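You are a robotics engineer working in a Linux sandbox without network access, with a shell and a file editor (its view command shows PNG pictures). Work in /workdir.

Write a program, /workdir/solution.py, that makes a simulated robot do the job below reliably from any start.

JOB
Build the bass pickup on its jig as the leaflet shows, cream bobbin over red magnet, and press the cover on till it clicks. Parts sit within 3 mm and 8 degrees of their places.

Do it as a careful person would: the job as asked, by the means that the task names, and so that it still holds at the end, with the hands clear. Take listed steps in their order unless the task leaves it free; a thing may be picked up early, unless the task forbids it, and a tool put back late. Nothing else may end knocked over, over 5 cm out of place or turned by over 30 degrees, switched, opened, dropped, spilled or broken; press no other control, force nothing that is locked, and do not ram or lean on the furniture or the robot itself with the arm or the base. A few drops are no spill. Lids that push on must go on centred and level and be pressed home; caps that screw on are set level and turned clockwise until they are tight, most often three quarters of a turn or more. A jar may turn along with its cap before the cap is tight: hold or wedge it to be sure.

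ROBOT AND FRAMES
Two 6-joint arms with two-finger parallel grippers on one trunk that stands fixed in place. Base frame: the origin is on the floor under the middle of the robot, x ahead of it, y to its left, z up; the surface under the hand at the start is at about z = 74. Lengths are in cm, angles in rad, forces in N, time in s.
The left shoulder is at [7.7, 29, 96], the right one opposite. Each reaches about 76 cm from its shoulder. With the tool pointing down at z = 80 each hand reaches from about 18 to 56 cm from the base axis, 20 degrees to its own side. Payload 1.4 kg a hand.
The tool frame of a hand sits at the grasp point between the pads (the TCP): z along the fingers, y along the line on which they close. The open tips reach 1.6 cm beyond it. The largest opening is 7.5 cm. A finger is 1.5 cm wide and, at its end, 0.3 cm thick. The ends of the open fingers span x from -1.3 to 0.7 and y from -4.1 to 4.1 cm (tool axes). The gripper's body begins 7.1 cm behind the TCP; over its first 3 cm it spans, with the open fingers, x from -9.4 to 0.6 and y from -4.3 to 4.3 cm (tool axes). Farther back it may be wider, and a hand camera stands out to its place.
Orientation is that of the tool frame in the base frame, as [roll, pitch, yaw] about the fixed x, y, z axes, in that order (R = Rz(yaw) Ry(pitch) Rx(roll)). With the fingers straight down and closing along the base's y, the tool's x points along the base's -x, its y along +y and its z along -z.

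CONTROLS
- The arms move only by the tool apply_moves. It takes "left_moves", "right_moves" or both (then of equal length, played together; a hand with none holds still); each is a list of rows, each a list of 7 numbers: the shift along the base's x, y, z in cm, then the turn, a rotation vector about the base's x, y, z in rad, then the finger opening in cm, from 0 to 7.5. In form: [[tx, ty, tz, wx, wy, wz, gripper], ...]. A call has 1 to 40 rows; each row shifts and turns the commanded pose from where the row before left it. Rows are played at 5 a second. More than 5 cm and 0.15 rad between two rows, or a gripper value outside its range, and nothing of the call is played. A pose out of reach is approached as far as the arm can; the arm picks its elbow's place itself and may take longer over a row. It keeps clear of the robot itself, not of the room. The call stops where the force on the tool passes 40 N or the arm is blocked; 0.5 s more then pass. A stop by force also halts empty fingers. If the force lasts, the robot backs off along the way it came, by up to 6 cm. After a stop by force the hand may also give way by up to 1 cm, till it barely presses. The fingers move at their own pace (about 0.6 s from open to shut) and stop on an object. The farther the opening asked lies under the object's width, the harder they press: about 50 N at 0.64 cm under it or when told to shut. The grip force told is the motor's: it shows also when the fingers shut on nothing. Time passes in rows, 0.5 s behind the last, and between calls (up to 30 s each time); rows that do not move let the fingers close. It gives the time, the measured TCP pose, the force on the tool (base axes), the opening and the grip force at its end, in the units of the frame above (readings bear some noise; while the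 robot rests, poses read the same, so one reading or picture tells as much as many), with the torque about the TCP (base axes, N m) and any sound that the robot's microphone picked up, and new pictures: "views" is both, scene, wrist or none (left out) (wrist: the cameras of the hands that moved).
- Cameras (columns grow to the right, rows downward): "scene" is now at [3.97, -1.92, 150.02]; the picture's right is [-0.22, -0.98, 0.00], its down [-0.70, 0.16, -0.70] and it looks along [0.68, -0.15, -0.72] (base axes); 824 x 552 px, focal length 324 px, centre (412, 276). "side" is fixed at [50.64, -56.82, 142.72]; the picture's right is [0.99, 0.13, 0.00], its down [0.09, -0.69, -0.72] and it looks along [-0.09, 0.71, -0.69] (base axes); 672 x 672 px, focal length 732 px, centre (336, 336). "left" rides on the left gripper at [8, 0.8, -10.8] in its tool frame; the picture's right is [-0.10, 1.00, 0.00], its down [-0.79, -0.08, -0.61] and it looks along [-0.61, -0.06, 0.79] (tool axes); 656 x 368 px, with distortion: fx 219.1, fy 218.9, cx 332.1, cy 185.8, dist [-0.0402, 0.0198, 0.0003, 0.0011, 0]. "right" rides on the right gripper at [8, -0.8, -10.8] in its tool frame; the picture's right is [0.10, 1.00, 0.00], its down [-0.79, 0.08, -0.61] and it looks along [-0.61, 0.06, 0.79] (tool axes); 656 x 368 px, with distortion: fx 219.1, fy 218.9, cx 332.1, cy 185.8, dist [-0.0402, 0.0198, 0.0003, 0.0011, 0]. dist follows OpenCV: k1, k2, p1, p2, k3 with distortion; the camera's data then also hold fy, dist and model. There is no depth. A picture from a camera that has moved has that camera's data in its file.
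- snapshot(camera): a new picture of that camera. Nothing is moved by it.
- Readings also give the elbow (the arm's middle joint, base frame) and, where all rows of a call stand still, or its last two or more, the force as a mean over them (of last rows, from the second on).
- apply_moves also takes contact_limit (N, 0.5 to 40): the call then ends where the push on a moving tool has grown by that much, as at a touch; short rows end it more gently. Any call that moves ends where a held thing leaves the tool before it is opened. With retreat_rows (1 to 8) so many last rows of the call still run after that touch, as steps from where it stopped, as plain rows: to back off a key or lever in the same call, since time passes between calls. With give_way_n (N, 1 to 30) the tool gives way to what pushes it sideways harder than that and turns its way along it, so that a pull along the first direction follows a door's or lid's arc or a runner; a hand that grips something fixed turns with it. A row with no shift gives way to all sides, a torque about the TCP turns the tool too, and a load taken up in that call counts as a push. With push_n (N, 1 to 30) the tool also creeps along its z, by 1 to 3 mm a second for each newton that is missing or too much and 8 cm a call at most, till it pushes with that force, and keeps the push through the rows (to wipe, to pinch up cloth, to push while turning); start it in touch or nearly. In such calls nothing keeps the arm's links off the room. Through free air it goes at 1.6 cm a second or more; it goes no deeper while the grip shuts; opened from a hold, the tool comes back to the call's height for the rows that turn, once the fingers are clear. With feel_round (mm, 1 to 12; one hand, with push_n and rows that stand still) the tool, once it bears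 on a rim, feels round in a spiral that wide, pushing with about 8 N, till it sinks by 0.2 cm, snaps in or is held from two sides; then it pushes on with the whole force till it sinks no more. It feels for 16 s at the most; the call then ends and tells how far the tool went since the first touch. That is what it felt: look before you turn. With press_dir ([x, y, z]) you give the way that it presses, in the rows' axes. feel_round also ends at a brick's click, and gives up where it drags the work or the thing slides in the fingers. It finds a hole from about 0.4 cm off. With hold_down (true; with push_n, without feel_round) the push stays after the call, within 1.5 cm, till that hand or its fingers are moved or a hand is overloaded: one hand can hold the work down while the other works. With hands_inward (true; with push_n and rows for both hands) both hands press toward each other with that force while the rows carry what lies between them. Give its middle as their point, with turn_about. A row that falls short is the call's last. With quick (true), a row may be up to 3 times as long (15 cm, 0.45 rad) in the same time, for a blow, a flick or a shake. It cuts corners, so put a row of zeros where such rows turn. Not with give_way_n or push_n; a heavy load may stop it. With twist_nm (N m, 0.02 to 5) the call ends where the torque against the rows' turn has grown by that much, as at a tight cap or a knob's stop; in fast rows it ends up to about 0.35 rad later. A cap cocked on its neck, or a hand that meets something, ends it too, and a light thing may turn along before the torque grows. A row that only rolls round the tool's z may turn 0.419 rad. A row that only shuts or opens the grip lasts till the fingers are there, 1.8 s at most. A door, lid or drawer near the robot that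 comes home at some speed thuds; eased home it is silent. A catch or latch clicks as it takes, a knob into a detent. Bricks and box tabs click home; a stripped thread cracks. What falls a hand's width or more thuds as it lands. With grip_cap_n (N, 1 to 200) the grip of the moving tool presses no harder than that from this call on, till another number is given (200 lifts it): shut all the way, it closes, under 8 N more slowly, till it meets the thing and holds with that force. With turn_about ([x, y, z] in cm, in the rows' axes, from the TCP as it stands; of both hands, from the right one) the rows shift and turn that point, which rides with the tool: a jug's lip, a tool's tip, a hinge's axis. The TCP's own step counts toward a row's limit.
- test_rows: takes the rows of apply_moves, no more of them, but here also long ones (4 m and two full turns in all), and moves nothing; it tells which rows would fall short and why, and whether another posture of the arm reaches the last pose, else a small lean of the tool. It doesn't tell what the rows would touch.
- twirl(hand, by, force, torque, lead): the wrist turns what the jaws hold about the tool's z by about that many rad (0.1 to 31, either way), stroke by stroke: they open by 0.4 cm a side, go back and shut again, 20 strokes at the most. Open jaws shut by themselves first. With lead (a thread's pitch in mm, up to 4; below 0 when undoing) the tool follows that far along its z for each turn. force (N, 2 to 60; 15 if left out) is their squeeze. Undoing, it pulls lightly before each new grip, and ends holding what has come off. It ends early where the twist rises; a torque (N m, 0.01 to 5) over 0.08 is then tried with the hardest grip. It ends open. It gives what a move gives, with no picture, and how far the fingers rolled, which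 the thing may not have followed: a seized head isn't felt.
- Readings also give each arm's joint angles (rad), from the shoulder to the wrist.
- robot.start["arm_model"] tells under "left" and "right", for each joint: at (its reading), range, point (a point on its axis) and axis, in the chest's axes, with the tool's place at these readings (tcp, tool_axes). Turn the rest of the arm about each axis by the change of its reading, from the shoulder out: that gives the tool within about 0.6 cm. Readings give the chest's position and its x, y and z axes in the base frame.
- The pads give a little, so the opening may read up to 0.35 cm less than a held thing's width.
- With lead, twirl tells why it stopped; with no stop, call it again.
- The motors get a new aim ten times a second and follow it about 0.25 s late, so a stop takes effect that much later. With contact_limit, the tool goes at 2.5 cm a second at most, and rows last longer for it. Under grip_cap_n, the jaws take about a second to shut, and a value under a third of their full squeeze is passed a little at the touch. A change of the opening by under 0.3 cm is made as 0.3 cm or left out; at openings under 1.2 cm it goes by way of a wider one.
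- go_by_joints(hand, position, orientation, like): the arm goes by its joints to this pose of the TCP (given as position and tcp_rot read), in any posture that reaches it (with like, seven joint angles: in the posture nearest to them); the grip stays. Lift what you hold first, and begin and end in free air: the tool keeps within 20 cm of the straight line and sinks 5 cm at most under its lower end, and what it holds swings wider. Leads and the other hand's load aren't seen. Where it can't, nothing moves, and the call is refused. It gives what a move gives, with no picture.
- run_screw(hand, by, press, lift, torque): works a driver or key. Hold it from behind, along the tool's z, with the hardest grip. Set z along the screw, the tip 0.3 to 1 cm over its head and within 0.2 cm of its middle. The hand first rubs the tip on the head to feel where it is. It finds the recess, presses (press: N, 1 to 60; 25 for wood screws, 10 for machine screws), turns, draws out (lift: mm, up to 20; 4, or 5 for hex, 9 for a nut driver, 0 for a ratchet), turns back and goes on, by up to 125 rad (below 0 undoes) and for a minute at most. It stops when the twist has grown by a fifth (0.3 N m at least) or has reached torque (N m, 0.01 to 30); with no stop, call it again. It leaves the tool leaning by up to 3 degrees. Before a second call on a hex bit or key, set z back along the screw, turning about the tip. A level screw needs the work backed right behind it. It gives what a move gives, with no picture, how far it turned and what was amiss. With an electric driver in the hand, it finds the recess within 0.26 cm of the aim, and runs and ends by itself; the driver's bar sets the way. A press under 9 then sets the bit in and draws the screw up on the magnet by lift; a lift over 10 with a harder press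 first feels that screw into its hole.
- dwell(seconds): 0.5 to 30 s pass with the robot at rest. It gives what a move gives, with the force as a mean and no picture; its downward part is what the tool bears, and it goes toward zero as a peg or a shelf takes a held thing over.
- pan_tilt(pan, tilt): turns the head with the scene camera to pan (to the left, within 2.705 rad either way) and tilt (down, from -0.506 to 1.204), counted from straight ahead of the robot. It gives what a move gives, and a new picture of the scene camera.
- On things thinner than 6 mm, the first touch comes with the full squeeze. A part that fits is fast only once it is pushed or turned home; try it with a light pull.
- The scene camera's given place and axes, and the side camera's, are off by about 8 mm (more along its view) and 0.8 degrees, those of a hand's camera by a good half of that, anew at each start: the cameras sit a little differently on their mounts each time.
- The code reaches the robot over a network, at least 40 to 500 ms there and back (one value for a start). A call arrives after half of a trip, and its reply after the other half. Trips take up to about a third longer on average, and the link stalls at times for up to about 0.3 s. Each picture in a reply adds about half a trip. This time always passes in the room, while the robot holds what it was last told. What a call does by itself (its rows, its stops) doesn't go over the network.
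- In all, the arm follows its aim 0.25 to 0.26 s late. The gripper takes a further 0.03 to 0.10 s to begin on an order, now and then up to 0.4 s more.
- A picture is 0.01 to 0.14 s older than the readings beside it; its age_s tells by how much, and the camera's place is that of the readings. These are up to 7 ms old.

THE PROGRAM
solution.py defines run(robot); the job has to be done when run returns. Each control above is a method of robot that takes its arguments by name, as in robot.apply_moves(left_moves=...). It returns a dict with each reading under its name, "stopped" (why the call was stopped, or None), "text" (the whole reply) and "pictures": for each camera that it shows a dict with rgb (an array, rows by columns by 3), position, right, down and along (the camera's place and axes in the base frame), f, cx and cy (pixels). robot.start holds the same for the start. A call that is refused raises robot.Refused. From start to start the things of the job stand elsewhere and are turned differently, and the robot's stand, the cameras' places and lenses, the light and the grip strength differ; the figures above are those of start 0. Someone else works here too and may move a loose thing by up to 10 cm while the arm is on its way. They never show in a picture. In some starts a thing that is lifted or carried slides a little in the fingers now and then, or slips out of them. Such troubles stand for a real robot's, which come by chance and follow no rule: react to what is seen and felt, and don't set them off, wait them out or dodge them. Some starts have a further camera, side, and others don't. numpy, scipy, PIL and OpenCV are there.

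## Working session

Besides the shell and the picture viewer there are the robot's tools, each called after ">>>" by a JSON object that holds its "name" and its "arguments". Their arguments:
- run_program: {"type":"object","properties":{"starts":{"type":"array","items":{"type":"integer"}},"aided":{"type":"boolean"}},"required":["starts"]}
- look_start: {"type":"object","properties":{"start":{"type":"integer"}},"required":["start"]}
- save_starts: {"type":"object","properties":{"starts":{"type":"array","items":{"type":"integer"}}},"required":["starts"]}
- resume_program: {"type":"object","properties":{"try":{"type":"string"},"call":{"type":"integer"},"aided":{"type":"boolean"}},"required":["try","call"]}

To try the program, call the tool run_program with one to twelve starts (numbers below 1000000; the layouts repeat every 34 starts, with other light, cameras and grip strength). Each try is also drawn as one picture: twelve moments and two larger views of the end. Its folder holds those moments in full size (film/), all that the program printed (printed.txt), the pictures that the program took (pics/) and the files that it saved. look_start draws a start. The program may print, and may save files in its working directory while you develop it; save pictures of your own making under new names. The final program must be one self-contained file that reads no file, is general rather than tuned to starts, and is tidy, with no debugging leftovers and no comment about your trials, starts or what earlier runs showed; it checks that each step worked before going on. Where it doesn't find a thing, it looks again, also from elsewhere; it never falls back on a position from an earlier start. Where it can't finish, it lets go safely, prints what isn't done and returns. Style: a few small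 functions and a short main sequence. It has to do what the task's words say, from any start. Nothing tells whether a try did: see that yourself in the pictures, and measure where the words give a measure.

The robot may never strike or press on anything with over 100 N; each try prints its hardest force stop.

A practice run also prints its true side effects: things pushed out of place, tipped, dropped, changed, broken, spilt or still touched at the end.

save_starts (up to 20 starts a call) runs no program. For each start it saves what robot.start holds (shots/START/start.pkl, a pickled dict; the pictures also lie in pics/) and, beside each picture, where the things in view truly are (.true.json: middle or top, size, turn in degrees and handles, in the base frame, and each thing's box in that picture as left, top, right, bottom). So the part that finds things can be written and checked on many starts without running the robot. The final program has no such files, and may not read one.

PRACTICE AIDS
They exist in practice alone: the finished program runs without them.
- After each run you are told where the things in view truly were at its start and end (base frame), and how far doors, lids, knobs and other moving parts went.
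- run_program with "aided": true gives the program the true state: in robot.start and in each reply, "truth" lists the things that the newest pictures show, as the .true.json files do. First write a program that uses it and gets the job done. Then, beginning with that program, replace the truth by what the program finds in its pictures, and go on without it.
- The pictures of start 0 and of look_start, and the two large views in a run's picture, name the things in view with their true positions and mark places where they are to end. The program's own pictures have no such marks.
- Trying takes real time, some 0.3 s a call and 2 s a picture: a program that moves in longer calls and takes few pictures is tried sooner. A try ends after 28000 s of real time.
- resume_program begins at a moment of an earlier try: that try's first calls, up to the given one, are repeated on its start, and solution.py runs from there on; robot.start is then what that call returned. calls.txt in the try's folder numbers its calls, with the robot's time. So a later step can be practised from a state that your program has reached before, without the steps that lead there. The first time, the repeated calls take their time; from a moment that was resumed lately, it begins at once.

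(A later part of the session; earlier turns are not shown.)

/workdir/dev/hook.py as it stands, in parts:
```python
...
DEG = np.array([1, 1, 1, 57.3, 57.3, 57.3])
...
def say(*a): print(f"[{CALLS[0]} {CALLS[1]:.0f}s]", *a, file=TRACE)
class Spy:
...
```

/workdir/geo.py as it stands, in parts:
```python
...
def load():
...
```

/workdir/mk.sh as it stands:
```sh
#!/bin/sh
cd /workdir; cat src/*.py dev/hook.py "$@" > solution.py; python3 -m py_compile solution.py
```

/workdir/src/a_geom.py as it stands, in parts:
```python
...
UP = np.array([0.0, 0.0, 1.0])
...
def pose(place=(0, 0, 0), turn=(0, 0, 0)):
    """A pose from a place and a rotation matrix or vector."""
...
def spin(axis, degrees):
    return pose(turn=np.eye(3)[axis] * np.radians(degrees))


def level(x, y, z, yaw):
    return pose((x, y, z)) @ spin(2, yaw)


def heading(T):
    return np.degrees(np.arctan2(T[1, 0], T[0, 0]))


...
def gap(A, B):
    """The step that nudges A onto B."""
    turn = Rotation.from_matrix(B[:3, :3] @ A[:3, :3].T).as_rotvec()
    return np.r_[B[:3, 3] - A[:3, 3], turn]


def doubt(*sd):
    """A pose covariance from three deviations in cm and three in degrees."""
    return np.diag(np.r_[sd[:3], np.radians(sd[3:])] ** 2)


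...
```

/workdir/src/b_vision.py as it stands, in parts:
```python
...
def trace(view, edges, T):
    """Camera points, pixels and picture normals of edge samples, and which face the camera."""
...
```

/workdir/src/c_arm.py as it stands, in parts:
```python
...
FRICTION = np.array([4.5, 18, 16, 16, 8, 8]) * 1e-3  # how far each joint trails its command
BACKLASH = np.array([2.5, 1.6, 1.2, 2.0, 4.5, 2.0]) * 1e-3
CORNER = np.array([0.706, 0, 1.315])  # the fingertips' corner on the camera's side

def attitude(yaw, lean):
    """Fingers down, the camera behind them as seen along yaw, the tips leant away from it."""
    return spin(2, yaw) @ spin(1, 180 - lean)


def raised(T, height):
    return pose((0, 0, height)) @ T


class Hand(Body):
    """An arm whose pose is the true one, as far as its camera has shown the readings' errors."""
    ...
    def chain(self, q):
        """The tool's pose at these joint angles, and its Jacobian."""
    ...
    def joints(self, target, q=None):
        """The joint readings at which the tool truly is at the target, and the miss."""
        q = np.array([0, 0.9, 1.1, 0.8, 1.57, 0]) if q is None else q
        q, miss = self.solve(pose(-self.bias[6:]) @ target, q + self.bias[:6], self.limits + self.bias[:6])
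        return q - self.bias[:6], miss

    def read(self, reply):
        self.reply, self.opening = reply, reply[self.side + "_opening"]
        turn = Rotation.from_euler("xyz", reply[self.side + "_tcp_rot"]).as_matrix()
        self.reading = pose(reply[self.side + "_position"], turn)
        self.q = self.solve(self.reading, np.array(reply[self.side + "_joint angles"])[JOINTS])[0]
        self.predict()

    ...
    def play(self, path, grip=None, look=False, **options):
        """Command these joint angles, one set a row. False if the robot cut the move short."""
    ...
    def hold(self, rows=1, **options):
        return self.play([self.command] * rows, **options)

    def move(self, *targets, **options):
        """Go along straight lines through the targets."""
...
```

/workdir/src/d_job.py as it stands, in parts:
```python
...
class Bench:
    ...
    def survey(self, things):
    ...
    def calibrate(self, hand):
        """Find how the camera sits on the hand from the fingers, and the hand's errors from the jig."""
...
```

```bash
cd /workdir && for v in e6 e6u e4 e75 l3 l8 m15 sm d2 d15; do grep -h "\] $v " runs/009*/trace.txt | cut -d']' -f2- | sed 's/mean.*\] q/q/' | tr -s ' '; done; grep -h -E 'touch|!' runs/009_start{0,15}/trace.txt | tr -s ' '; head -5 runs/009_start0/trace.txt
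```

```text
 e6 sd [0.06 0.04 0.13 0.13 0.18 0.12] q [-3. 7. 6. -3. 0. -2.] [0.6 4.7 5.7 6. 1.1 2.3] [ 1 -1 -1 1 1 1]
 e6 sd [0.06 0.08 0.13 0.07 0.14 0.12] q [-3. 5. 10. -9. 0. -5.] [1.6 3.4 6.9 5.2 1.9 3. ] [ 1 -1 -1 1 1 1]
 e6 sd [0.06 0.05 0.11 0.08 0.17 0.08] q [-2. 9. 3. -3. -1. -2.] [0.8 4.2 8.5 5.7 1.7 2.2] [-1 -1 -1 1 -1 -1]
 e6 sd [0.03 0.07 0.11 0.06 0.14 0.18] q [-2. 2. 12. -6. 1. -4.] [1.4 3.3 4.5 3.5 1.7 3. ] [ 1 -1 -1 1 1 1]
 e6u sd [0.13 0.05 0.17 0.04 0.3 0.15] q [-0. 7. 9. -9. 2. 1.] [0.9 4.7 7.4 5.3 2. 2. ] [ 1 -1 -1 1 1 1]
 e6u sd [0.07 0.07 0.12 0.06 0.17 0.13] q [ -1. -1. 22. -20. -1. -1.] [1.2 3.9 6.9 4.2 1.6 2.9] [-1 -1 -1 1 -1 -1]
 e6u sd [0.06 0.1 0.17 0.07 0.23 0.14] q [-4. 14. -7. 1. -3. -1.] [ 1.8 6.2 10.9 7.2 1.8 4.7] [-1 -1 -1 1 -1 -1]
 e6u sd [0.08 0.05 0.14 0.05 0.18 0.08] q [-3. 10. 1. -2. -2. -2.] [ 1.1 8.3 13.2 7.3 1.8 2.1] [-1 -1 -1 1 -1 -1]
 e4 sd [0.07 0.07 0.13 0.09 0.21 0.07] q [-2. 10. -1. -1. -1. 2.] [1.5 4.4 6.8 5.3 1.5 1.8] [-1 -1 -1 1 -1 -1]
 e4 sd [0.05 0.12 0.15 0.14 0.13 0.05] q [-3. 7. 3. -5. -2. -3.] [ 1.8 5.7 10.8 6.6 1.4 1.8] [ 1 -1 -1 1 1 1]
 e4 sd [0.08 0.06 0.13 0.08 0.17 0.1 ] q [ -3. 19. -19. 12. -3. -3.] [ 1.4 4.7 11.9 8.8 2. 2.6] [ 1 -1 -1 1 1 1]
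 e4 sd [0.06 0.09 0.11 0.11 0.16 0.06] q [ -3. 13. -11. 8. -2. -4.] [1.2 2.7 7. 4.7 1.7 2.4] [ 1 -1 -1 1 1 1]
 e75 sd [0.1 0.11 0.19 0.15 0.11 0.16] q [-1. 12. 5. -4. 2. 1.] [ 2.1 4.2 10.5 8.4 2.2 2.9] [ 1 -1 -1 1 1 1]
 e75 sd [0.06 0.06 0.17 0.09 0.15 0.11] q [-3. 7. 5. -9. -1. -2.] [1.4 1.6 6.2 6.6 1.9 2.8] [-1 -1 -1 1 -1 -1]
 e75 sd [0.1 0.02 0.16 0.2 0.22 0.13] q [ -5. 22. -27. 13. -2. -2.] [ 1. 9.3 19. 12.1 3.3 2.4] [ 1 -1 -1 1 1 1]
 e75 sd [0.04 0.06 0.08 0.06 0.08 0.11] q [-4. 15. -9. 1. -0. -2.] [1.1 2.2 1.8 2.5 1.3 1.9] [ 1 -1 -1 1 1 1]
 l3 sd [0.09 0.08 0.15 0.16 0.14 0.12] q [ -1. 15. -14. 8. 1. 0.] [ 1.2 6.6 13.7 8.6 2.4 3. ] [ 1 -1 -1 1 1 1]
 l3 sd [0.06 0.11 0.15 0.08 0.05 0.1 ] q [ -4. 4. 15. -20. -2. 1.] [ 2. 5. 11.5 7. 1.9 3.3] [ 1 -1 -1 1 1 1]
 l3 sd [0.07 0.09 0.17 0.14 0.24 0.13] q [ -4. 27. -38. 14. -2. -1.] [ 1.2 9.4 16. 10.7 1.9 1.7] [ 1 -1 -1 1 1 1]
 l3 sd [0.08 0.1 0.14 0.08 0.16 0.11] q [ -2. 16. -12. -2. -0. 2.] [ 1.8 4.5 10.4 7.2 1.3 2.9] [ 1 -1 -1 1 1 1]
 l8 sd [0.11 0.15 0.18 0.17 0.21 0.14] q [ 3. 22. -13. 1. 6. 8.] [2.6 3.5 6.8 5.4 2.3 3.7] [-1 -1 -1 1 -1 -1]
 l8 sd [0.12 0.05 0.14 0.11 0.12 0.06] q [ -1. 5. 14. -20. -0. 3.] [ 1.8 4.3 10.6 6.9 2.2 2.4] [ 1 -1 -1 1 1 1]
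 l8 sd [0.1 0.07 0.17 0.1 0.25 0.1 ] q [ -2. 37. -45. 9. 3. 5.] [1.2 5.6 9.2 4. 1.8 2.3] [ 1 -1 -1 1 1 1]
 l8 sd [0.04 0.04 0.17 0.09 0.12 0.12] q [ -0. 24. -17. -2. 0. 5.] [ 0.6 5.7 11. 7.9 1.5 2.7] [-1 -1 -1 1 -1 -1]
 m15 sd [0.07 0.05 0.12 0.09 0.17 0.12] q [ 6. 25. -16. -1. 11. 11.] [1. 2.9 4.8 4.2 2.4 2.2] [ 1 -1 -1 1 1 1]
 m15 sd [0.06 0.05 0.18 0.14 0.26 0.15] q [ 1. 11. 11. -23. 5. 5.] [1.2 4.6 6.4 5.3 3.8 3.2] [-1 -1 -1 1 1 1]
 m15 sd [0.05 0.04 0.15 0.08 0.12 0.12] q [ 1. 45. -53. 10. 7. 9.] [1.1 4.3 9.2 6.1 1.6 2.7] [ 1 -1 -1 1 1 1]
 m15 sd [0.04 0.04 0.13 0.11 0.12 0.11] q [ 2. 19. -4. -13. 2. 7.] [0.8 3.7 6.7 5.9 2.6 2.8] [-1 -1 -1 1 -1 -1]
 sm sd [0.13 0.08 0.19 0.12 0.22 0.09] q [ 7. 25. -14. -2. 10. 12.] [ 1. 3.6 12.1 7.5 1.3 2.3] [ 1 -1 -1 1 1 1]
 sm sd [0.07 0.09 0.07 0.09 0.08 0.1 ] q [ 1. 8. 22. -31. 2. 6.] [1.7 4. 7.6 4.8 1.8 3.4] [ 1 -1 -1 1 1 1]
 sm sd [0.06 0.08 0.25 0.17 0.18 0.15] q [ -1. 40. -39. 2. 3. 7.] [ 1.2 9.4 14.8 9.6 1.8 3.1] [ 1 -1 -1 1 1 1]
 sm sd [0.05 0.12 0.16 0.12 0.14 0.07] q [ 1. 14. 8. -20. -0. 6.] [ 2.3 6.3 10.4 6.3 1.7 2.9] [ 1 -1 -1 1 1 1]
 d2 sd [0.15 0.1 0.27 0.2 0.28 0.15] q [ 7. 23. -22. 4. 11. 13.] [1.1 2.2 9.5 4.8 1.6 2.7] [ 1 -1 1 1 1 1]
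 d2 sd [0.16 0.08 0.32 0.19 0.34 0.13] q [ 0. 5. 21. -26. 1. 5.] [1.2 4.8 9.6 4.7 1.2 2.3] [ 1 -1 1 1 1 1]
 d2 sd [0.11 0.07 0.2 0.07 0.16 0.1 ] q [ -0. 41. -56. 15. 3. 11.] [ 0.6 7.9 19.2 10. 1.3 2.2] [ 1 -1 1 1 1 1]
 d2 sd [0.13 0.08 0.31 0.09 0.27 0.06] q [ 1. 19. -8. -9. -1. 5.] [ 0.9 4. 14.3 8.1 1.1 1.3] [ 1 -1 1 1 1 1]
 d15 sd [0.15 0.1 0.28 0.14 0.26 0.13] q [ 6. 26. -27. 6. 10. 11.] [ 0.9 4.8 15.5 9.8 1.9 2.1] [ 1 -1 1 1 1 1]
 d15 sd [0.14 0.1 0.24 0.16 0.34 0.07] q [ 1. 7. 18. -23. 1. 5.] [0.9 2.4 6.9 3.7 1.4 1.5] [ 1 -1 1 1 1 1]
 d15 sd [0.11 0.05 0.2 0.1 0.21 0.06] q [ 1. 50. -75. 25. 3. 10.] [ 1.1 4.4 11.3 6.7 1.5 0.9] [ 1 -1 1 1 1 1]
 d15 sd [0.1 0.04 0.24 0.1 0.18 0.11] q [ 2. 21. -15. -7. -1. 7.] [1. 1.3 7.7 6.3 1. 2.4] [ 1 -1 1 1 1 1]
[100 314s] touch 35 0 pred [0.19 0.25 0.35] seen [0.21 0.21 0.31] F [-0.1, -0.1, 0.6] [-0.02, 0.06, -0.01] dq [ 6. 4. -23. 11. 13. 14.]
[102 316s] touch 35 -1 pred [0.25 0.18 0.16] seen [0.22 0.22 0.21] F [-1.3, -1.5, 4.7] [-0.09, 0.04, 0.01] dq [ 5. -10. -29. 28. 15. 19.]
[104 318s] touch 35 -2 pred [0.17 0.32 0.16] seen [0.22 0.21 0.21] F [-0.2, -1.2, 7.1] [-0.11, 0.03, 0.01] dq [ 7. -24. -41. 56. 11. 19.]
[106 320s] touch 35 -3 pred [0.16 0.3 0.12] seen [0.22 0.22 0.2 ] F [-3.1, -2.7, 10.4] [-0.11, 0.09, -0.01] dq [ 4. -45. -38. 71. 4. 24.]
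[108 322s] touch 35 -5 pred [0.21 0.22 0.1 ] seen [0.22 0.21 0.2 ] F [-7.7, -7.0, 14.6] [-0.05, 0.04, 0.0] dq [ -4. -86. -32. 103. -14. 31.]
[110 324s] touch 35 -8 pred [ 0.26 0.21 -0.04] seen [0.23 0.21 0.19] F [-11.4, -10.8, 23.4] [-0.1, 0.06, 0.04] dq [ -19. -131. -49. 173. -59. 41.]
[112 326s] touch 35 -2 pred [0.21 0.18 0.53] seen [0.23 0.21 0.2 ] F [-0.5, -3.0, 11.1] [0.05, 0.06, -0.01] dq [-16. -20. -50. 61. -49. 41.]
[116 333s] touch 25 0 pred [0.32 0.38 0.6 ] seen [0.33 0.38 0.55] F [0.8, -0.5, 0.6] [-0.01, 0.02, 0.01] dq [ -0. 13. -50. 34. -7. 4.]
[118 335s] touch 25 -1 pred [0.39 0.42 0.2 ] seen [0.39 0.42 0.23] F [-2.4, -2.6, 4.1] [0.04, 0.0, 0.04] dq [ -0. 6. -60. 50. -9. 1.]
[120 337s] touch 25 -2 pred [0.4 0.41 0.17] seen [0.39 0.42 0.22] F [-0.4, -1.5, 8.7] [-0.02, 0.09, 0.0] dq [ -1. -11. -68. 74. -9. 1.]
[122 339s] touch 25 -3 pred [0.44 0.37 0.15] seen [0.4 0.42 0.22] F [-3.3, -1.5, 12.7] [-0.03, 0.11, 0.01] dq [ -1. -28. -74. 98. -7. 3.]
[124 341s] touch 25 -5 pred [0.34 0.45 0.07] seen [0.4 0.42 0.22] F [-7.7, -5.0, 17.7] [-0.06, 0.15, 0.03] dq [ 1. -70. -71. 136. -8. 3.]
[126 343s] touch 25 -8 pred [0.41 0.47 0.06] seen [0.39 0.43 0.22] F [-14.0, -8.2, 27.9] [-0.06, 0.16, 0.02] dq [ 1. -119. -99. 223. -7. 1.]
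[128 345s] touch 25 -2 pred [0.36 0.44 0.57] seen [0.39 0.43 0.23] F [-0.2, -1.3, 10.4] [-0.06, 0.08, 0.02] dq [ 2. -26. -52. 67. -4. 2.]
[132 351s] touch 0 0 pred [0.17 0.51 0.45] seen [0.15 0.42 0.44] F [-0.4, -0.4, 3.5] [0.02, 0.01, 0.02] dq [ 6. 5. -31. 21. 10. 25.]
[134 353s] touch 0 -1 pred [0.13 0.44 0.4 ] seen [0.13 0.42 0.45] F [-1.2, -1.5, 8.0] [0.1, 0.05, -0.04] dq [ 6. -17. -33. 47. 11. 25.]
[136 355s] touch 0 -2 pred [0.11 0.43 0.37] seen [0.13 0.4 0.42] F [-2.6, -2.8, 11.3] [0.13, 0.04, 0.02] dq [ 7. -40. -34. 71. 11. 26.]
[138 357s] touch 0 -3 pred [0.14 0.34 0.37] seen [0.14 0.42 0.43] F [-3.0, -2.5, 16.7] [0.15, 0.06, -0.03] dq [ 6. -63. -36. 100. 14. 26.]
[140 359s] touch 0 -5 pred [0.21 0.39 0.35] seen [0.19 0.42 0.4 ] F [-4.6, -3.4, 25.2] [0.22, 0.08, 0.0] dq [ 6. -99. -57. 168. 15. 25.]
[142 361s] touch 0 -8 pred [ 0.05 0.27 -0.05] seen [0.3 0.51 0.3 ] F [-5.9, -4.4, 35.8] [0.29, 0.07, 0.01] dq [ 14. -150. -74. 264. 31. 28.]
[144 363s] touch 0 -2 pred [0.46 0.63 0.91] seen [0.46 0.63 0.91] F [-0.5, 0.9, 15.1] [0.04, 0.07, 0.01] dq [ 13. -30. -74. 111. 34. 24.]
[100 327s] touch 35 0 pred [0.5 0.2 0.43] seen [0.51 0.18 0.39] F [-0.1, 0.4, 0.4] [0.04, 0.04, -0.01] dq [ -0. 3. -21. -1. 2. 9.]
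[102 330s] touch 35 -1 pred [0.48 0.19 0.1 ] seen [0.49 0.17 0.14] F [-4.0, -2.7, 5.3] [-0.02, -0.04, 0.02] dq [ -1. -14. -12. 4. 0. 7.]
[104 332s] touch 35 -2 pred [0.46 0.25 0.1 ] seen [0.49 0.17 0.14] F [-5.1, -3.5, 6.9] [-0.02, -0.02, -0.01] dq [ -1. -28. -24. 31. -4. 7.]
[106 334s] touch 35 -3 pred [0.45 0.2 0.11] seen [0.49 0.17 0.14] F [-3.3, -2.7, 8.8] [-0.08, 0.04, 0.03] dq [ -3. -46. -28. 54. -8. 8.]
[108 337s] touch 35 -5 pred [0.48 0.18 0.02] seen [0.5 0.17 0.13] F [-8.0, -7.1, 15.9] [-0.03, 0.02, 0.01] dq [-12. -79. -33. 91. -35. 18.]
[110 339s] touch 35 -8 pred [ 0.51 0.16 -0.03] seen [0.5 0.18 0.13] F [-10.0, -11.4, 24.4] [-0.11, 0.07, 0.08] dq [ -23. -142. -20. 138. -66. 30.]
[112 342s] touch 35 -2 pred [0.52 0.16 0.41] seen [0.5 0.17 0.13] F [1.3, -2.0, 9.0] [0.05, 0.01, -0.04] dq [-19. -35. -9. 16. -54. 21.]
[116 349s] touch 25 0 pred [ 0.21 -0.06 0.33] seen [ 0.19 -0.08 0.34] F [-0.7, -0.7, 0.8] [0.0, 0.04, 0.0] dq [ -4. -12. 13. -13. -4. -4.]
[118 351s] touch 25 -1 pred [ 0.28 -0.01 0.14] seen [ 0.3 -0.01 0.16] F [-2.7, -1.6, 5.2] [0.03, -0.01, 0.05] dq [ -5. -28. 13. -3. -7. -4.]
[120 353s] touch 25 -2 pred [ 0.29 -0.01 0.12] seen [ 0.3 -0.01 0.16] F [-2.0, -1.6, 9.4] [-0.04, 0.05, 0.03] dq [ -4. -43. 3. 23. -6. -5.]
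[122 356s] touch 25 -3 pred [ 0.34 -0.01 0.11] seen [ 0.3 -0.01 0.16] F [-5.9, -3.7, 11.4] [0.0, 0.03, 0.01] dq [ -4. -58. -8. 49. -4. -4.]
[124 358s] touch 25 -5 pred [ 0.27 -0.02 0.02] seen [ 0.3 -0.01 0.16] F [-11.4, -6.9, 16.6] [-0.05, 0.07, 0.02] dq [ -4. -98. -9. 91. -6. -5.]
[126 360s] touch 25 -8 pred [ 0.38 -0.12 0.02] seen [ 0.3 -0. 0.16] F [-14.9, -9.5, 27.2] [-0.03, 0.1, -0.03] dq [ -6. -154. -23. 166. -3. -6.]
[128 363s] touch 25 -2 pred [ 0.3 -0.02 0.47] seen [ 0.3 -0.01 0.16] F [-1.1, -1.3, 9.8] [-0.02, 0.09, 0.02] dq [ -4. -47. -3. 34. -4. -6.]
[132 370s] touch 0 0 pred [0.53 0.27 0.31] seen [0.58 0.24 0.33] F [0.5, 0.4, 4.3] [0.05, 0.02, 0.01] dq [ -6. -3. -12. -2. 3. 6.]
[134 372s] touch 0 -1 pred [0.55 0.25 0.29] seen [0.62 0.23 0.3 ] F [0.2, 0.7, 5.7] [-0.01, 0.08, 0.01] dq [ -7. -26. -14. 22. 1. 4.]
[136 374s] touch 0 -2 pred [0.59 0.24 0.25] seen [0.63 0.19 0.3 ] F [-1.4, -1.0, 11.2] [-0.03, 0.06, -0.01] dq [ -5. -48. -16. 46. 7. 3.]
[138 377s] touch 0 -3 pred [0.62 0.22 0.27] seen [0.67 0.21 0.32] F [-2.5, -2.3, 16.8] [0.03, 0.03, -0.04] dq [ -2. -72. -17. 70. 18. 3.]
[140 379s] touch 0 -5 pred [0.74 0.13 0.24] seen [0.75 0.15 0.34] F [-3.6, -4.0, 24.8] [0.23, 0.03, 0.02] dq [ -6. -110. -33. 137. 15. -1.]
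[142 381s] touch 0 -8 pred [ 0.64 -0.08 -0.1 ] seen [0.87 0.18 0.31] F [-6.5, -3.5, 37.7] [0.3, 0.01, 0.08] dq [ 3. -160. -51. 236. 39. 5.]
[144 384s] touch 0 -2 pred [1.01 0.34 0.89] seen [0.79 0.04 0.47] F [-0.2, 0.6, 15.6] [0.08, 0.01, 0.04] dq [ 4. -52. -33. 64. 41. -3.]
[5 14s]   fit r fingers:0.78/86 eye[-0.65  0.16  0.5   0.22 -0.14 -0.32]
[5 14s]   fit r jig:0.78/165 hand[-0.24 -0.46 -0.02 -0.3  -0.11 -3.14]
[6 17s]   fit r jig:0.83/129 hand[-0.28  0.04 -0.02 -0.29  0.42  0.25]
[7 18s]   fit r jig:0.80/142 hand[-0.04  0.05 -0.02 -0.09 -0.05  0.11]
[16 45s] e6 sd [0.06 0.04 0.13 0.13 0.18 0.12] mean [-0.09 -0.21 -0.51 -0.24  0.4  -0.05] q [-3.  7.  6. -3.  0. -2.] [0.6 4.7 5.7 6.  1.1 2.3] [ 1 -1 -1  1  1  1]
```

```bash
cd /workdir && cat > sim0.py <<'E'
import pickle,glob,re,json
for f in sorted(glob.glob('src/*.py')):exec(open(f).read())
np.set_printoptions(precision=2,suppress=True,linewidth=200)
class Fake:
    def __init__(s,n):s.start=pickle.load(open(f'shots/{n}/start.pkl','rb'))
E
cat > t8.py <<'E'
from sim0 import *
H=Hand(Fake(1),'right');A=[];B=[]
for f in glob.glob('runs/009*/trace.txt'):
    base=None
    for l in open(f):
        if 'touch' not in l:continue
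        lean,dz=map(int,l.split()[3:5]);v=[np.array([float(x) for x in re.split('[ ,]+',g.strip())]) for g in re.findall(r'\[([^\]s]*)\]',l)]
        T=pose((53.5 if lean else 31.5,-1,76.2 if lean else 74.3))@attitude(20 if lean==25 else 90,lean)@pose(-CORNER)
        q=H.joints(T)[0];J=H.chain(q)[1];J[:3]/=100;tau=J.T@np.r_[v[2],v[3]]
        if dz==-1:base=(tau,v[4])
        if dz in(-3,-5,-8):A.append(tau-base[0]);B.append((v[4]-base[1])/1e3)
        if dz==-8:print(lean,tau-base[0],v[4]-base[1])
A,B=np.array(A),np.array(B);print((A*B).sum(0)/(B*B).sum(0))
E
python3 t8.py
```

```text
35 [-1.98 -7.43 -1.77  1.95 -0.27  0.31] [ -23. -104.  -54.  167.  -69.   27.]
25 [-0.3  -9.5  -2.52  1.98  0.24 -0.12] [   1. -126.  -34.  167.    4.    0.]
0 [ 1.25 -9.87 -3.43  1.87  0.03  0.14] [   7. -121.  -62.  238.   21.    8.]
35 [-1.97 -9.49 -3.22  1.41 -0.5   0.28] [ -23. -120.  -18.  140.  -77.   40.]
25 [-0.17 -9.73 -2.42  2.19  0.19 -0.11] [   2. -122.  -40.  171.    5.   -1.]
0 [ 1.39 -9.58 -2.95  2.17  0.01  0.22] [   7. -125.  -53.  227.   20.    9.]
35 [-1.47 -7.54 -1.61  2.19 -0.52  0.43] [ -24. -121.  -20.  145.  -74.   22.]
25 [  0.68 -10.25  -3.12   1.78  -0.06  -0.06] [   1. -125.  -39.  173.    2.    0.]
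0 [ 0.71 -9.4  -3.03  2.07  0.26  0.16] [   8. -133.  -41.  217.   20.    3.]
35 [-2.34 -8.36 -2.77  1.37 -0.26  0.28] [ -22. -128.   -8.  134.  -66.   23.]
25 [-0.3  -9.03 -2.11  2.23  0.23 -0.08] [  -1. -126.  -36.  169.    4.   -2.]
0 [  0.99 -10.65  -3.06   2.61   0.24   0.22] [  10. -134.  -37.  214.   38.    1.]
[88.58 73.84 60.16 11.07  6.7  12.16]
```

```bash
cd /workdir && python3 - <<'E'
s=open('src/c_arm.py').read()
s=s.replace("CORNER = np.array([0.706, 0, 1.315])  # the fingertips' corner on the camera's side","STIFFNESS = np.array([80, 80, 80, 10, 10, 10.0])  # N m per rad\nCORNER = np.array([0.55, 0, 1.63])  # the fingertips' corner on the camera's side")
s+='''
    def strain(self, force):
        """How far the joint commands must lead for the tool to push down with this force."""
        return -force * self.chain(self.q)[1][2] / 100 / STIFFNESS

    def settle(self, target, force=0.0, lift=1.2, **options):
        """Ease down onto the target, always the same way, so that the joints' friction repeats."""
        q = self.joints(target, self.q)[0]
        back = self.joints(raised(target, lift), q)[0] - q
        way = np.where((back < 0) & np.isin(range(6), (1, 2, 3)), -1, 1)
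        aim, back = q + self.sag - way * FRICTION, back + 0.008 * way
        path = [aim + back + 2 * way * FRICTION] * 3 + [aim + back * 0.6 ** k for k in range(7)]
        done = self.play(path + [aim + self.strain(force) * k for k in ((0, 0.3, 0.6, 1, 1) if force else (0, 0))], **options)
        if done and not force:
            self.sag = self.sag + 0.8 * np.clip(q - self.q, -0.03, 0.03)
        return done
'''
open('src/c_arm.py','w').write(s)
E
cat > dev/x2.py <<'E'
def grasp_pose(thing,yaw,lean,depth,along=0):
    T=thing.pose
    h=heading(T);h+=180*round((yaw-h)/180)
    return level(*(T[:3,3]+UP*(thing.size[2]/2-depth)),h)@pose((along,0,0))@attitude(0,lean)@pose(-CORNER)
def pick(b,H,t,yaw,lean,depth,margin=1.2):
    G=lambda:grasp_pose(t,yaw,lean,depth)
    H.move(raised(H.pose,max(0,83-H.pose[2,3])),raised(G(),6),raised(G(),3.5),grip=t.size[1]+margin,look=True);b.look(H,[t],[t])
    H.settle(raised(G(),depth+.8),look=True);t.cov=t.cov+doubt(.05,.05,.03,.1,.1,.5);b.look(H,[t])
    for i in range(5):
        H.settle(G());e=gap(G(),H.pose)*DEG;say('settle',e)
        if abs(e[2])<.1 and norm(e[:2])<.25:break
    H.hold(4,grip=0,look=True);t.cov=t.cov+doubt(.2,.2,.05,1,1,2);b.look(H,[t])
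    say('closed',H.opening,H.reply[H.side+'_grasp_force'],gap(G(),H.pose)*DEG)
    t.pose,t.holder=inv(H.pose)@t.pose,H;t.cov=doubt(.1,.1,.1,1,1,1)
    H.move(raised(H.pose,4),look=True);b.look(H,[t])
def errs(H,t,seat):
    P=H.pose@t.pose;return gap(seat,P)*DEG
def run(robot):
    robot=Spy(robot);b=Bench(robot);b.survey(b.things.values());b.jig.cov*=0
    R=b.right;b.calibrate(R);t=b.things['plate']
    pick(b,R,t,90,35,.7)
    seat=b.jig.pose@pose((0,0,1.125))
    if seat[:3,0]@(R.pose@t.pose)[:3,0]<0:seat=seat@spin(2,180)
    aim=lambda h,o=(0,0):pose((*o,h))@seat@inv(t.pose)
    def look():t.cov=t.cov+doubt(.05,.05,.05,.5,.5,.5);b.look(R,[t]);return errs(R,t,seat)
    R.move(aim(4),aim(2.5),look=True);say('hover',look())
    for i in range(2):R.settle(aim(1.5),look=True);say('hover',look())
    for o in[(0,0),(0,0),(0,0),(.1,0),(-.1,0),(0,.1),(0,-.1),(.2,0),(-.2,0),(0,.2),(0,-.2),(0,0)]:
        R.settle(aim(1.5,o));R.settle(aim(.8,o),force=2,look=True);say('LAND',o,look(),R.reply['right_wrist_force'])
        R.move(raised(R.pose,2))
    for o in[(.2,0),(0,.2),(-.2,-.2),(0,0)]:
        R.settle(aim(1.5,o));R.settle(aim(.8,o),force=1,look=True);say('pre',o,look())
        R.hold(2,push_n=6,feel_round=4,press_dir=[0,0,-1],look=True);say('FEEL',look(),R.reply['right_wrist_force'])
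        R.command=R.q+R.sag;R.move(raised(R.pose,3));say('after',(R.q-R.command+R.sag)*1e3)
        R.settle(aim(1.5,o));R.settle(aim(1.5,o))
E
./mk.sh dev/x2.py
```

```text
(no output)
```

>>> {"name": "run_program", "arguments": {"starts": [0,15]}}

```text
start 0: the program ran to its end; ended at 250 s after 73 calls; force stops 1, the hardest at 40 N; side effects: hb plate is still touched; picture: runs/010_start0/film.png
truly, at the start (base frame, cm): brass base plate middle [44.0, 14.2, 76.0], turned -90.0 degrees; red bar magnet middle [49.1, 15.8, 74.3], turned -86.0 degrees; cream bobbin middle [41.9, 0.9, 74.6], turned -107.0 degrees; blue bar magnet middle [56.3, 18.0, 74.5], turned -84.0 degrees; black bobbin middle [39.3, -10.3, 74.6], turned -103.0 degrees; pole piece middle [48.6, -14.1, 75.5], turned -90.0 degrees; pole piece middle [48.6, -17.9, 75.5], turned -90.0 degrees; pole piece middle [52.2, -14.1, 75.5], turned -90.0 degrees; pole piece middle [52.2, -17.9, 75.5], turned -90.0 degrees; pole piece middle [55.8, -14.1, 75.5], turned -90.0 degrees; pole piece middle [55.8, -17.9, 75.5], turned -90.0 degrees; pole piece middle [59.4, -14.1, 75.5], turned -90.0 degrees; pole piece middle [59.4, -17.9, 75.5], turned -90.0 degrees; bass pickup cover middle [63.1, 11.3, 75.0], turned -88.0 degrees; thumb nut middle [42.1, 27.9, 89.7], turned -90.0 degrees; rectifier valve middle [42.1, 32.0, 82.6], turned -90.0 degrees
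truly, at the end (base frame, cm): brass base plate middle [53.2, -0.9, 77.7], turned -91.0 degrees; red bar magnet middle [49.1, 15.8, 74.3], turned -86.0 degrees; cream bobbin middle [41.9, 0.9, 74.6], turned -107.0 degrees; blue bar magnet middle [56.3, 18.0, 74.5], turned -84.0 degrees; black bobbin middle [39.3, -10.3, 74.6], turned -103.0 degrees; pole piece middle [48.6, -14.1, 75.5], turned -90.0 degrees; pole piece middle [48.6, -17.9, 75.5], turned -90.0 degrees; pole piece middle [52.2, -14.1, 75.5], turned -90.0 degrees; pole piece middle [52.2, -17.9, 75.5], turned -90.0 degrees; pole piece middle [55.8, -14.1, 75.5], turned -90.0 degrees; pole piece middle [55.8, -17.9, 75.5], turned -90.0 degrees; pole piece middle [59.4, -14.1, 75.5], turned -90.0 degrees; pole piece middle [59.4, -17.9, 75.5], turned -90.0 degrees; bass pickup cover middle [63.1, 11.3, 75.0], turned -88.0 degrees; thumb nut middle [42.1, 27.9, 89.7], turned -90.0 degrees; valve cage middle [42.1, 38.0, 86.0], turned -90.0 degrees
truly, parts that move: amplifier tone knob turns from -135 (shut) to 135 (open) degrees: -135 at the start, -135 to -135 on the way, -135 at the end

start 15: the program ran to its end; ended at 270 s after 75 calls; force stops 0; side effects: hb plate is still touched; picture: runs/010_start15/film.png
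truly, at the start (base frame, cm): brass base plate middle [44.0, 14.2, 76.0], turned -90.0 degrees; red bar magnet middle [50.4, 18.0, 75.0], turned -98.0 degrees; cream bobbin middle [45.3, 1.1, 74.6], turned -95.0 degrees; blue bar magnet middle [55.1, 14.2, 75.2], turned -90.0 degrees; black bobbin middle [35.0, 1.4, 74.6], turned -58.0 degrees; pole piece middle [48.6, -14.1, 75.5], turned -90.0 degrees; pole piece middle [48.6, -17.9, 75.5], turned -90.0 degrees; pole piece middle [52.2, -14.1, 75.5], turned -90.0 degrees; pole piece middle [52.2, -17.9, 75.5], turned -90.0 degrees; pole piece middle [55.8, -14.1, 75.5], turned -90.0 degrees; pole piece middle [55.8, -17.9, 75.5], turned -90.0 degrees; pole piece middle [59.4, -14.1, 75.5], turned -90.0 degrees; pole piece middle [59.4, -17.9, 75.5], turned -90.0 degrees; bass pickup cover middle [64.5, 5.4, 75.0], turned -76.0 degrees; thumb nut middle [42.1, 27.9, 89.7], turned -90.0 degrees; rectifier valve middle [42.1, 32.0, 82.6], turned -90.0 degrees
truly, at the end (base frame, cm): brass base plate middle [51.9, -0.7, 77.5], turned -88.0 degrees; red bar magnet middle [50.4, 18.0, 75.0], turned -98.0 degrees; cream bobbin middle [45.3, 1.1, 74.6], turned -95.0 degrees; blue bar magnet middle [55.1, 14.2, 75.2], turned -90.0 degrees; black bobbin middle [35.0, 1.4, 74.6], turned -58.0 degrees; pole piece middle [48.6, -14.1, 75.5], turned -90.0 degrees; pole piece middle [48.6, -17.9, 75.5], turned -90.0 degrees; pole piece middle [52.2, -14.1, 75.5], turned -90.0 degrees; pole piece middle [52.2, -17.9, 75.5], turned -90.0 degrees; pole piece middle [55.8, -14.1, 75.5], turned -90.0 degrees; pole piece middle [55.8, -17.9, 75.5], turned -90.0 degrees; pole piece middle [59.4, -14.1, 75.5], turned -90.0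 degrees; pole piece middle [59.4, -17.9, 75.5], turned -90.0 degrees; bass pickup cover middle [64.5, 5.4, 75.0], turned -76.0 degrees; thumb nut middle [42.1, 27.9, 89.7], turned -90.0 degrees; valve cage middle [42.1, 38.0, 86.0], turned -90.0 degrees
truly, parts that move: amplifier tone knob turns from -135 (shut) to 135 (open) degrees: -135 at the start, -135 to -135 on the way, -135 at the end
```

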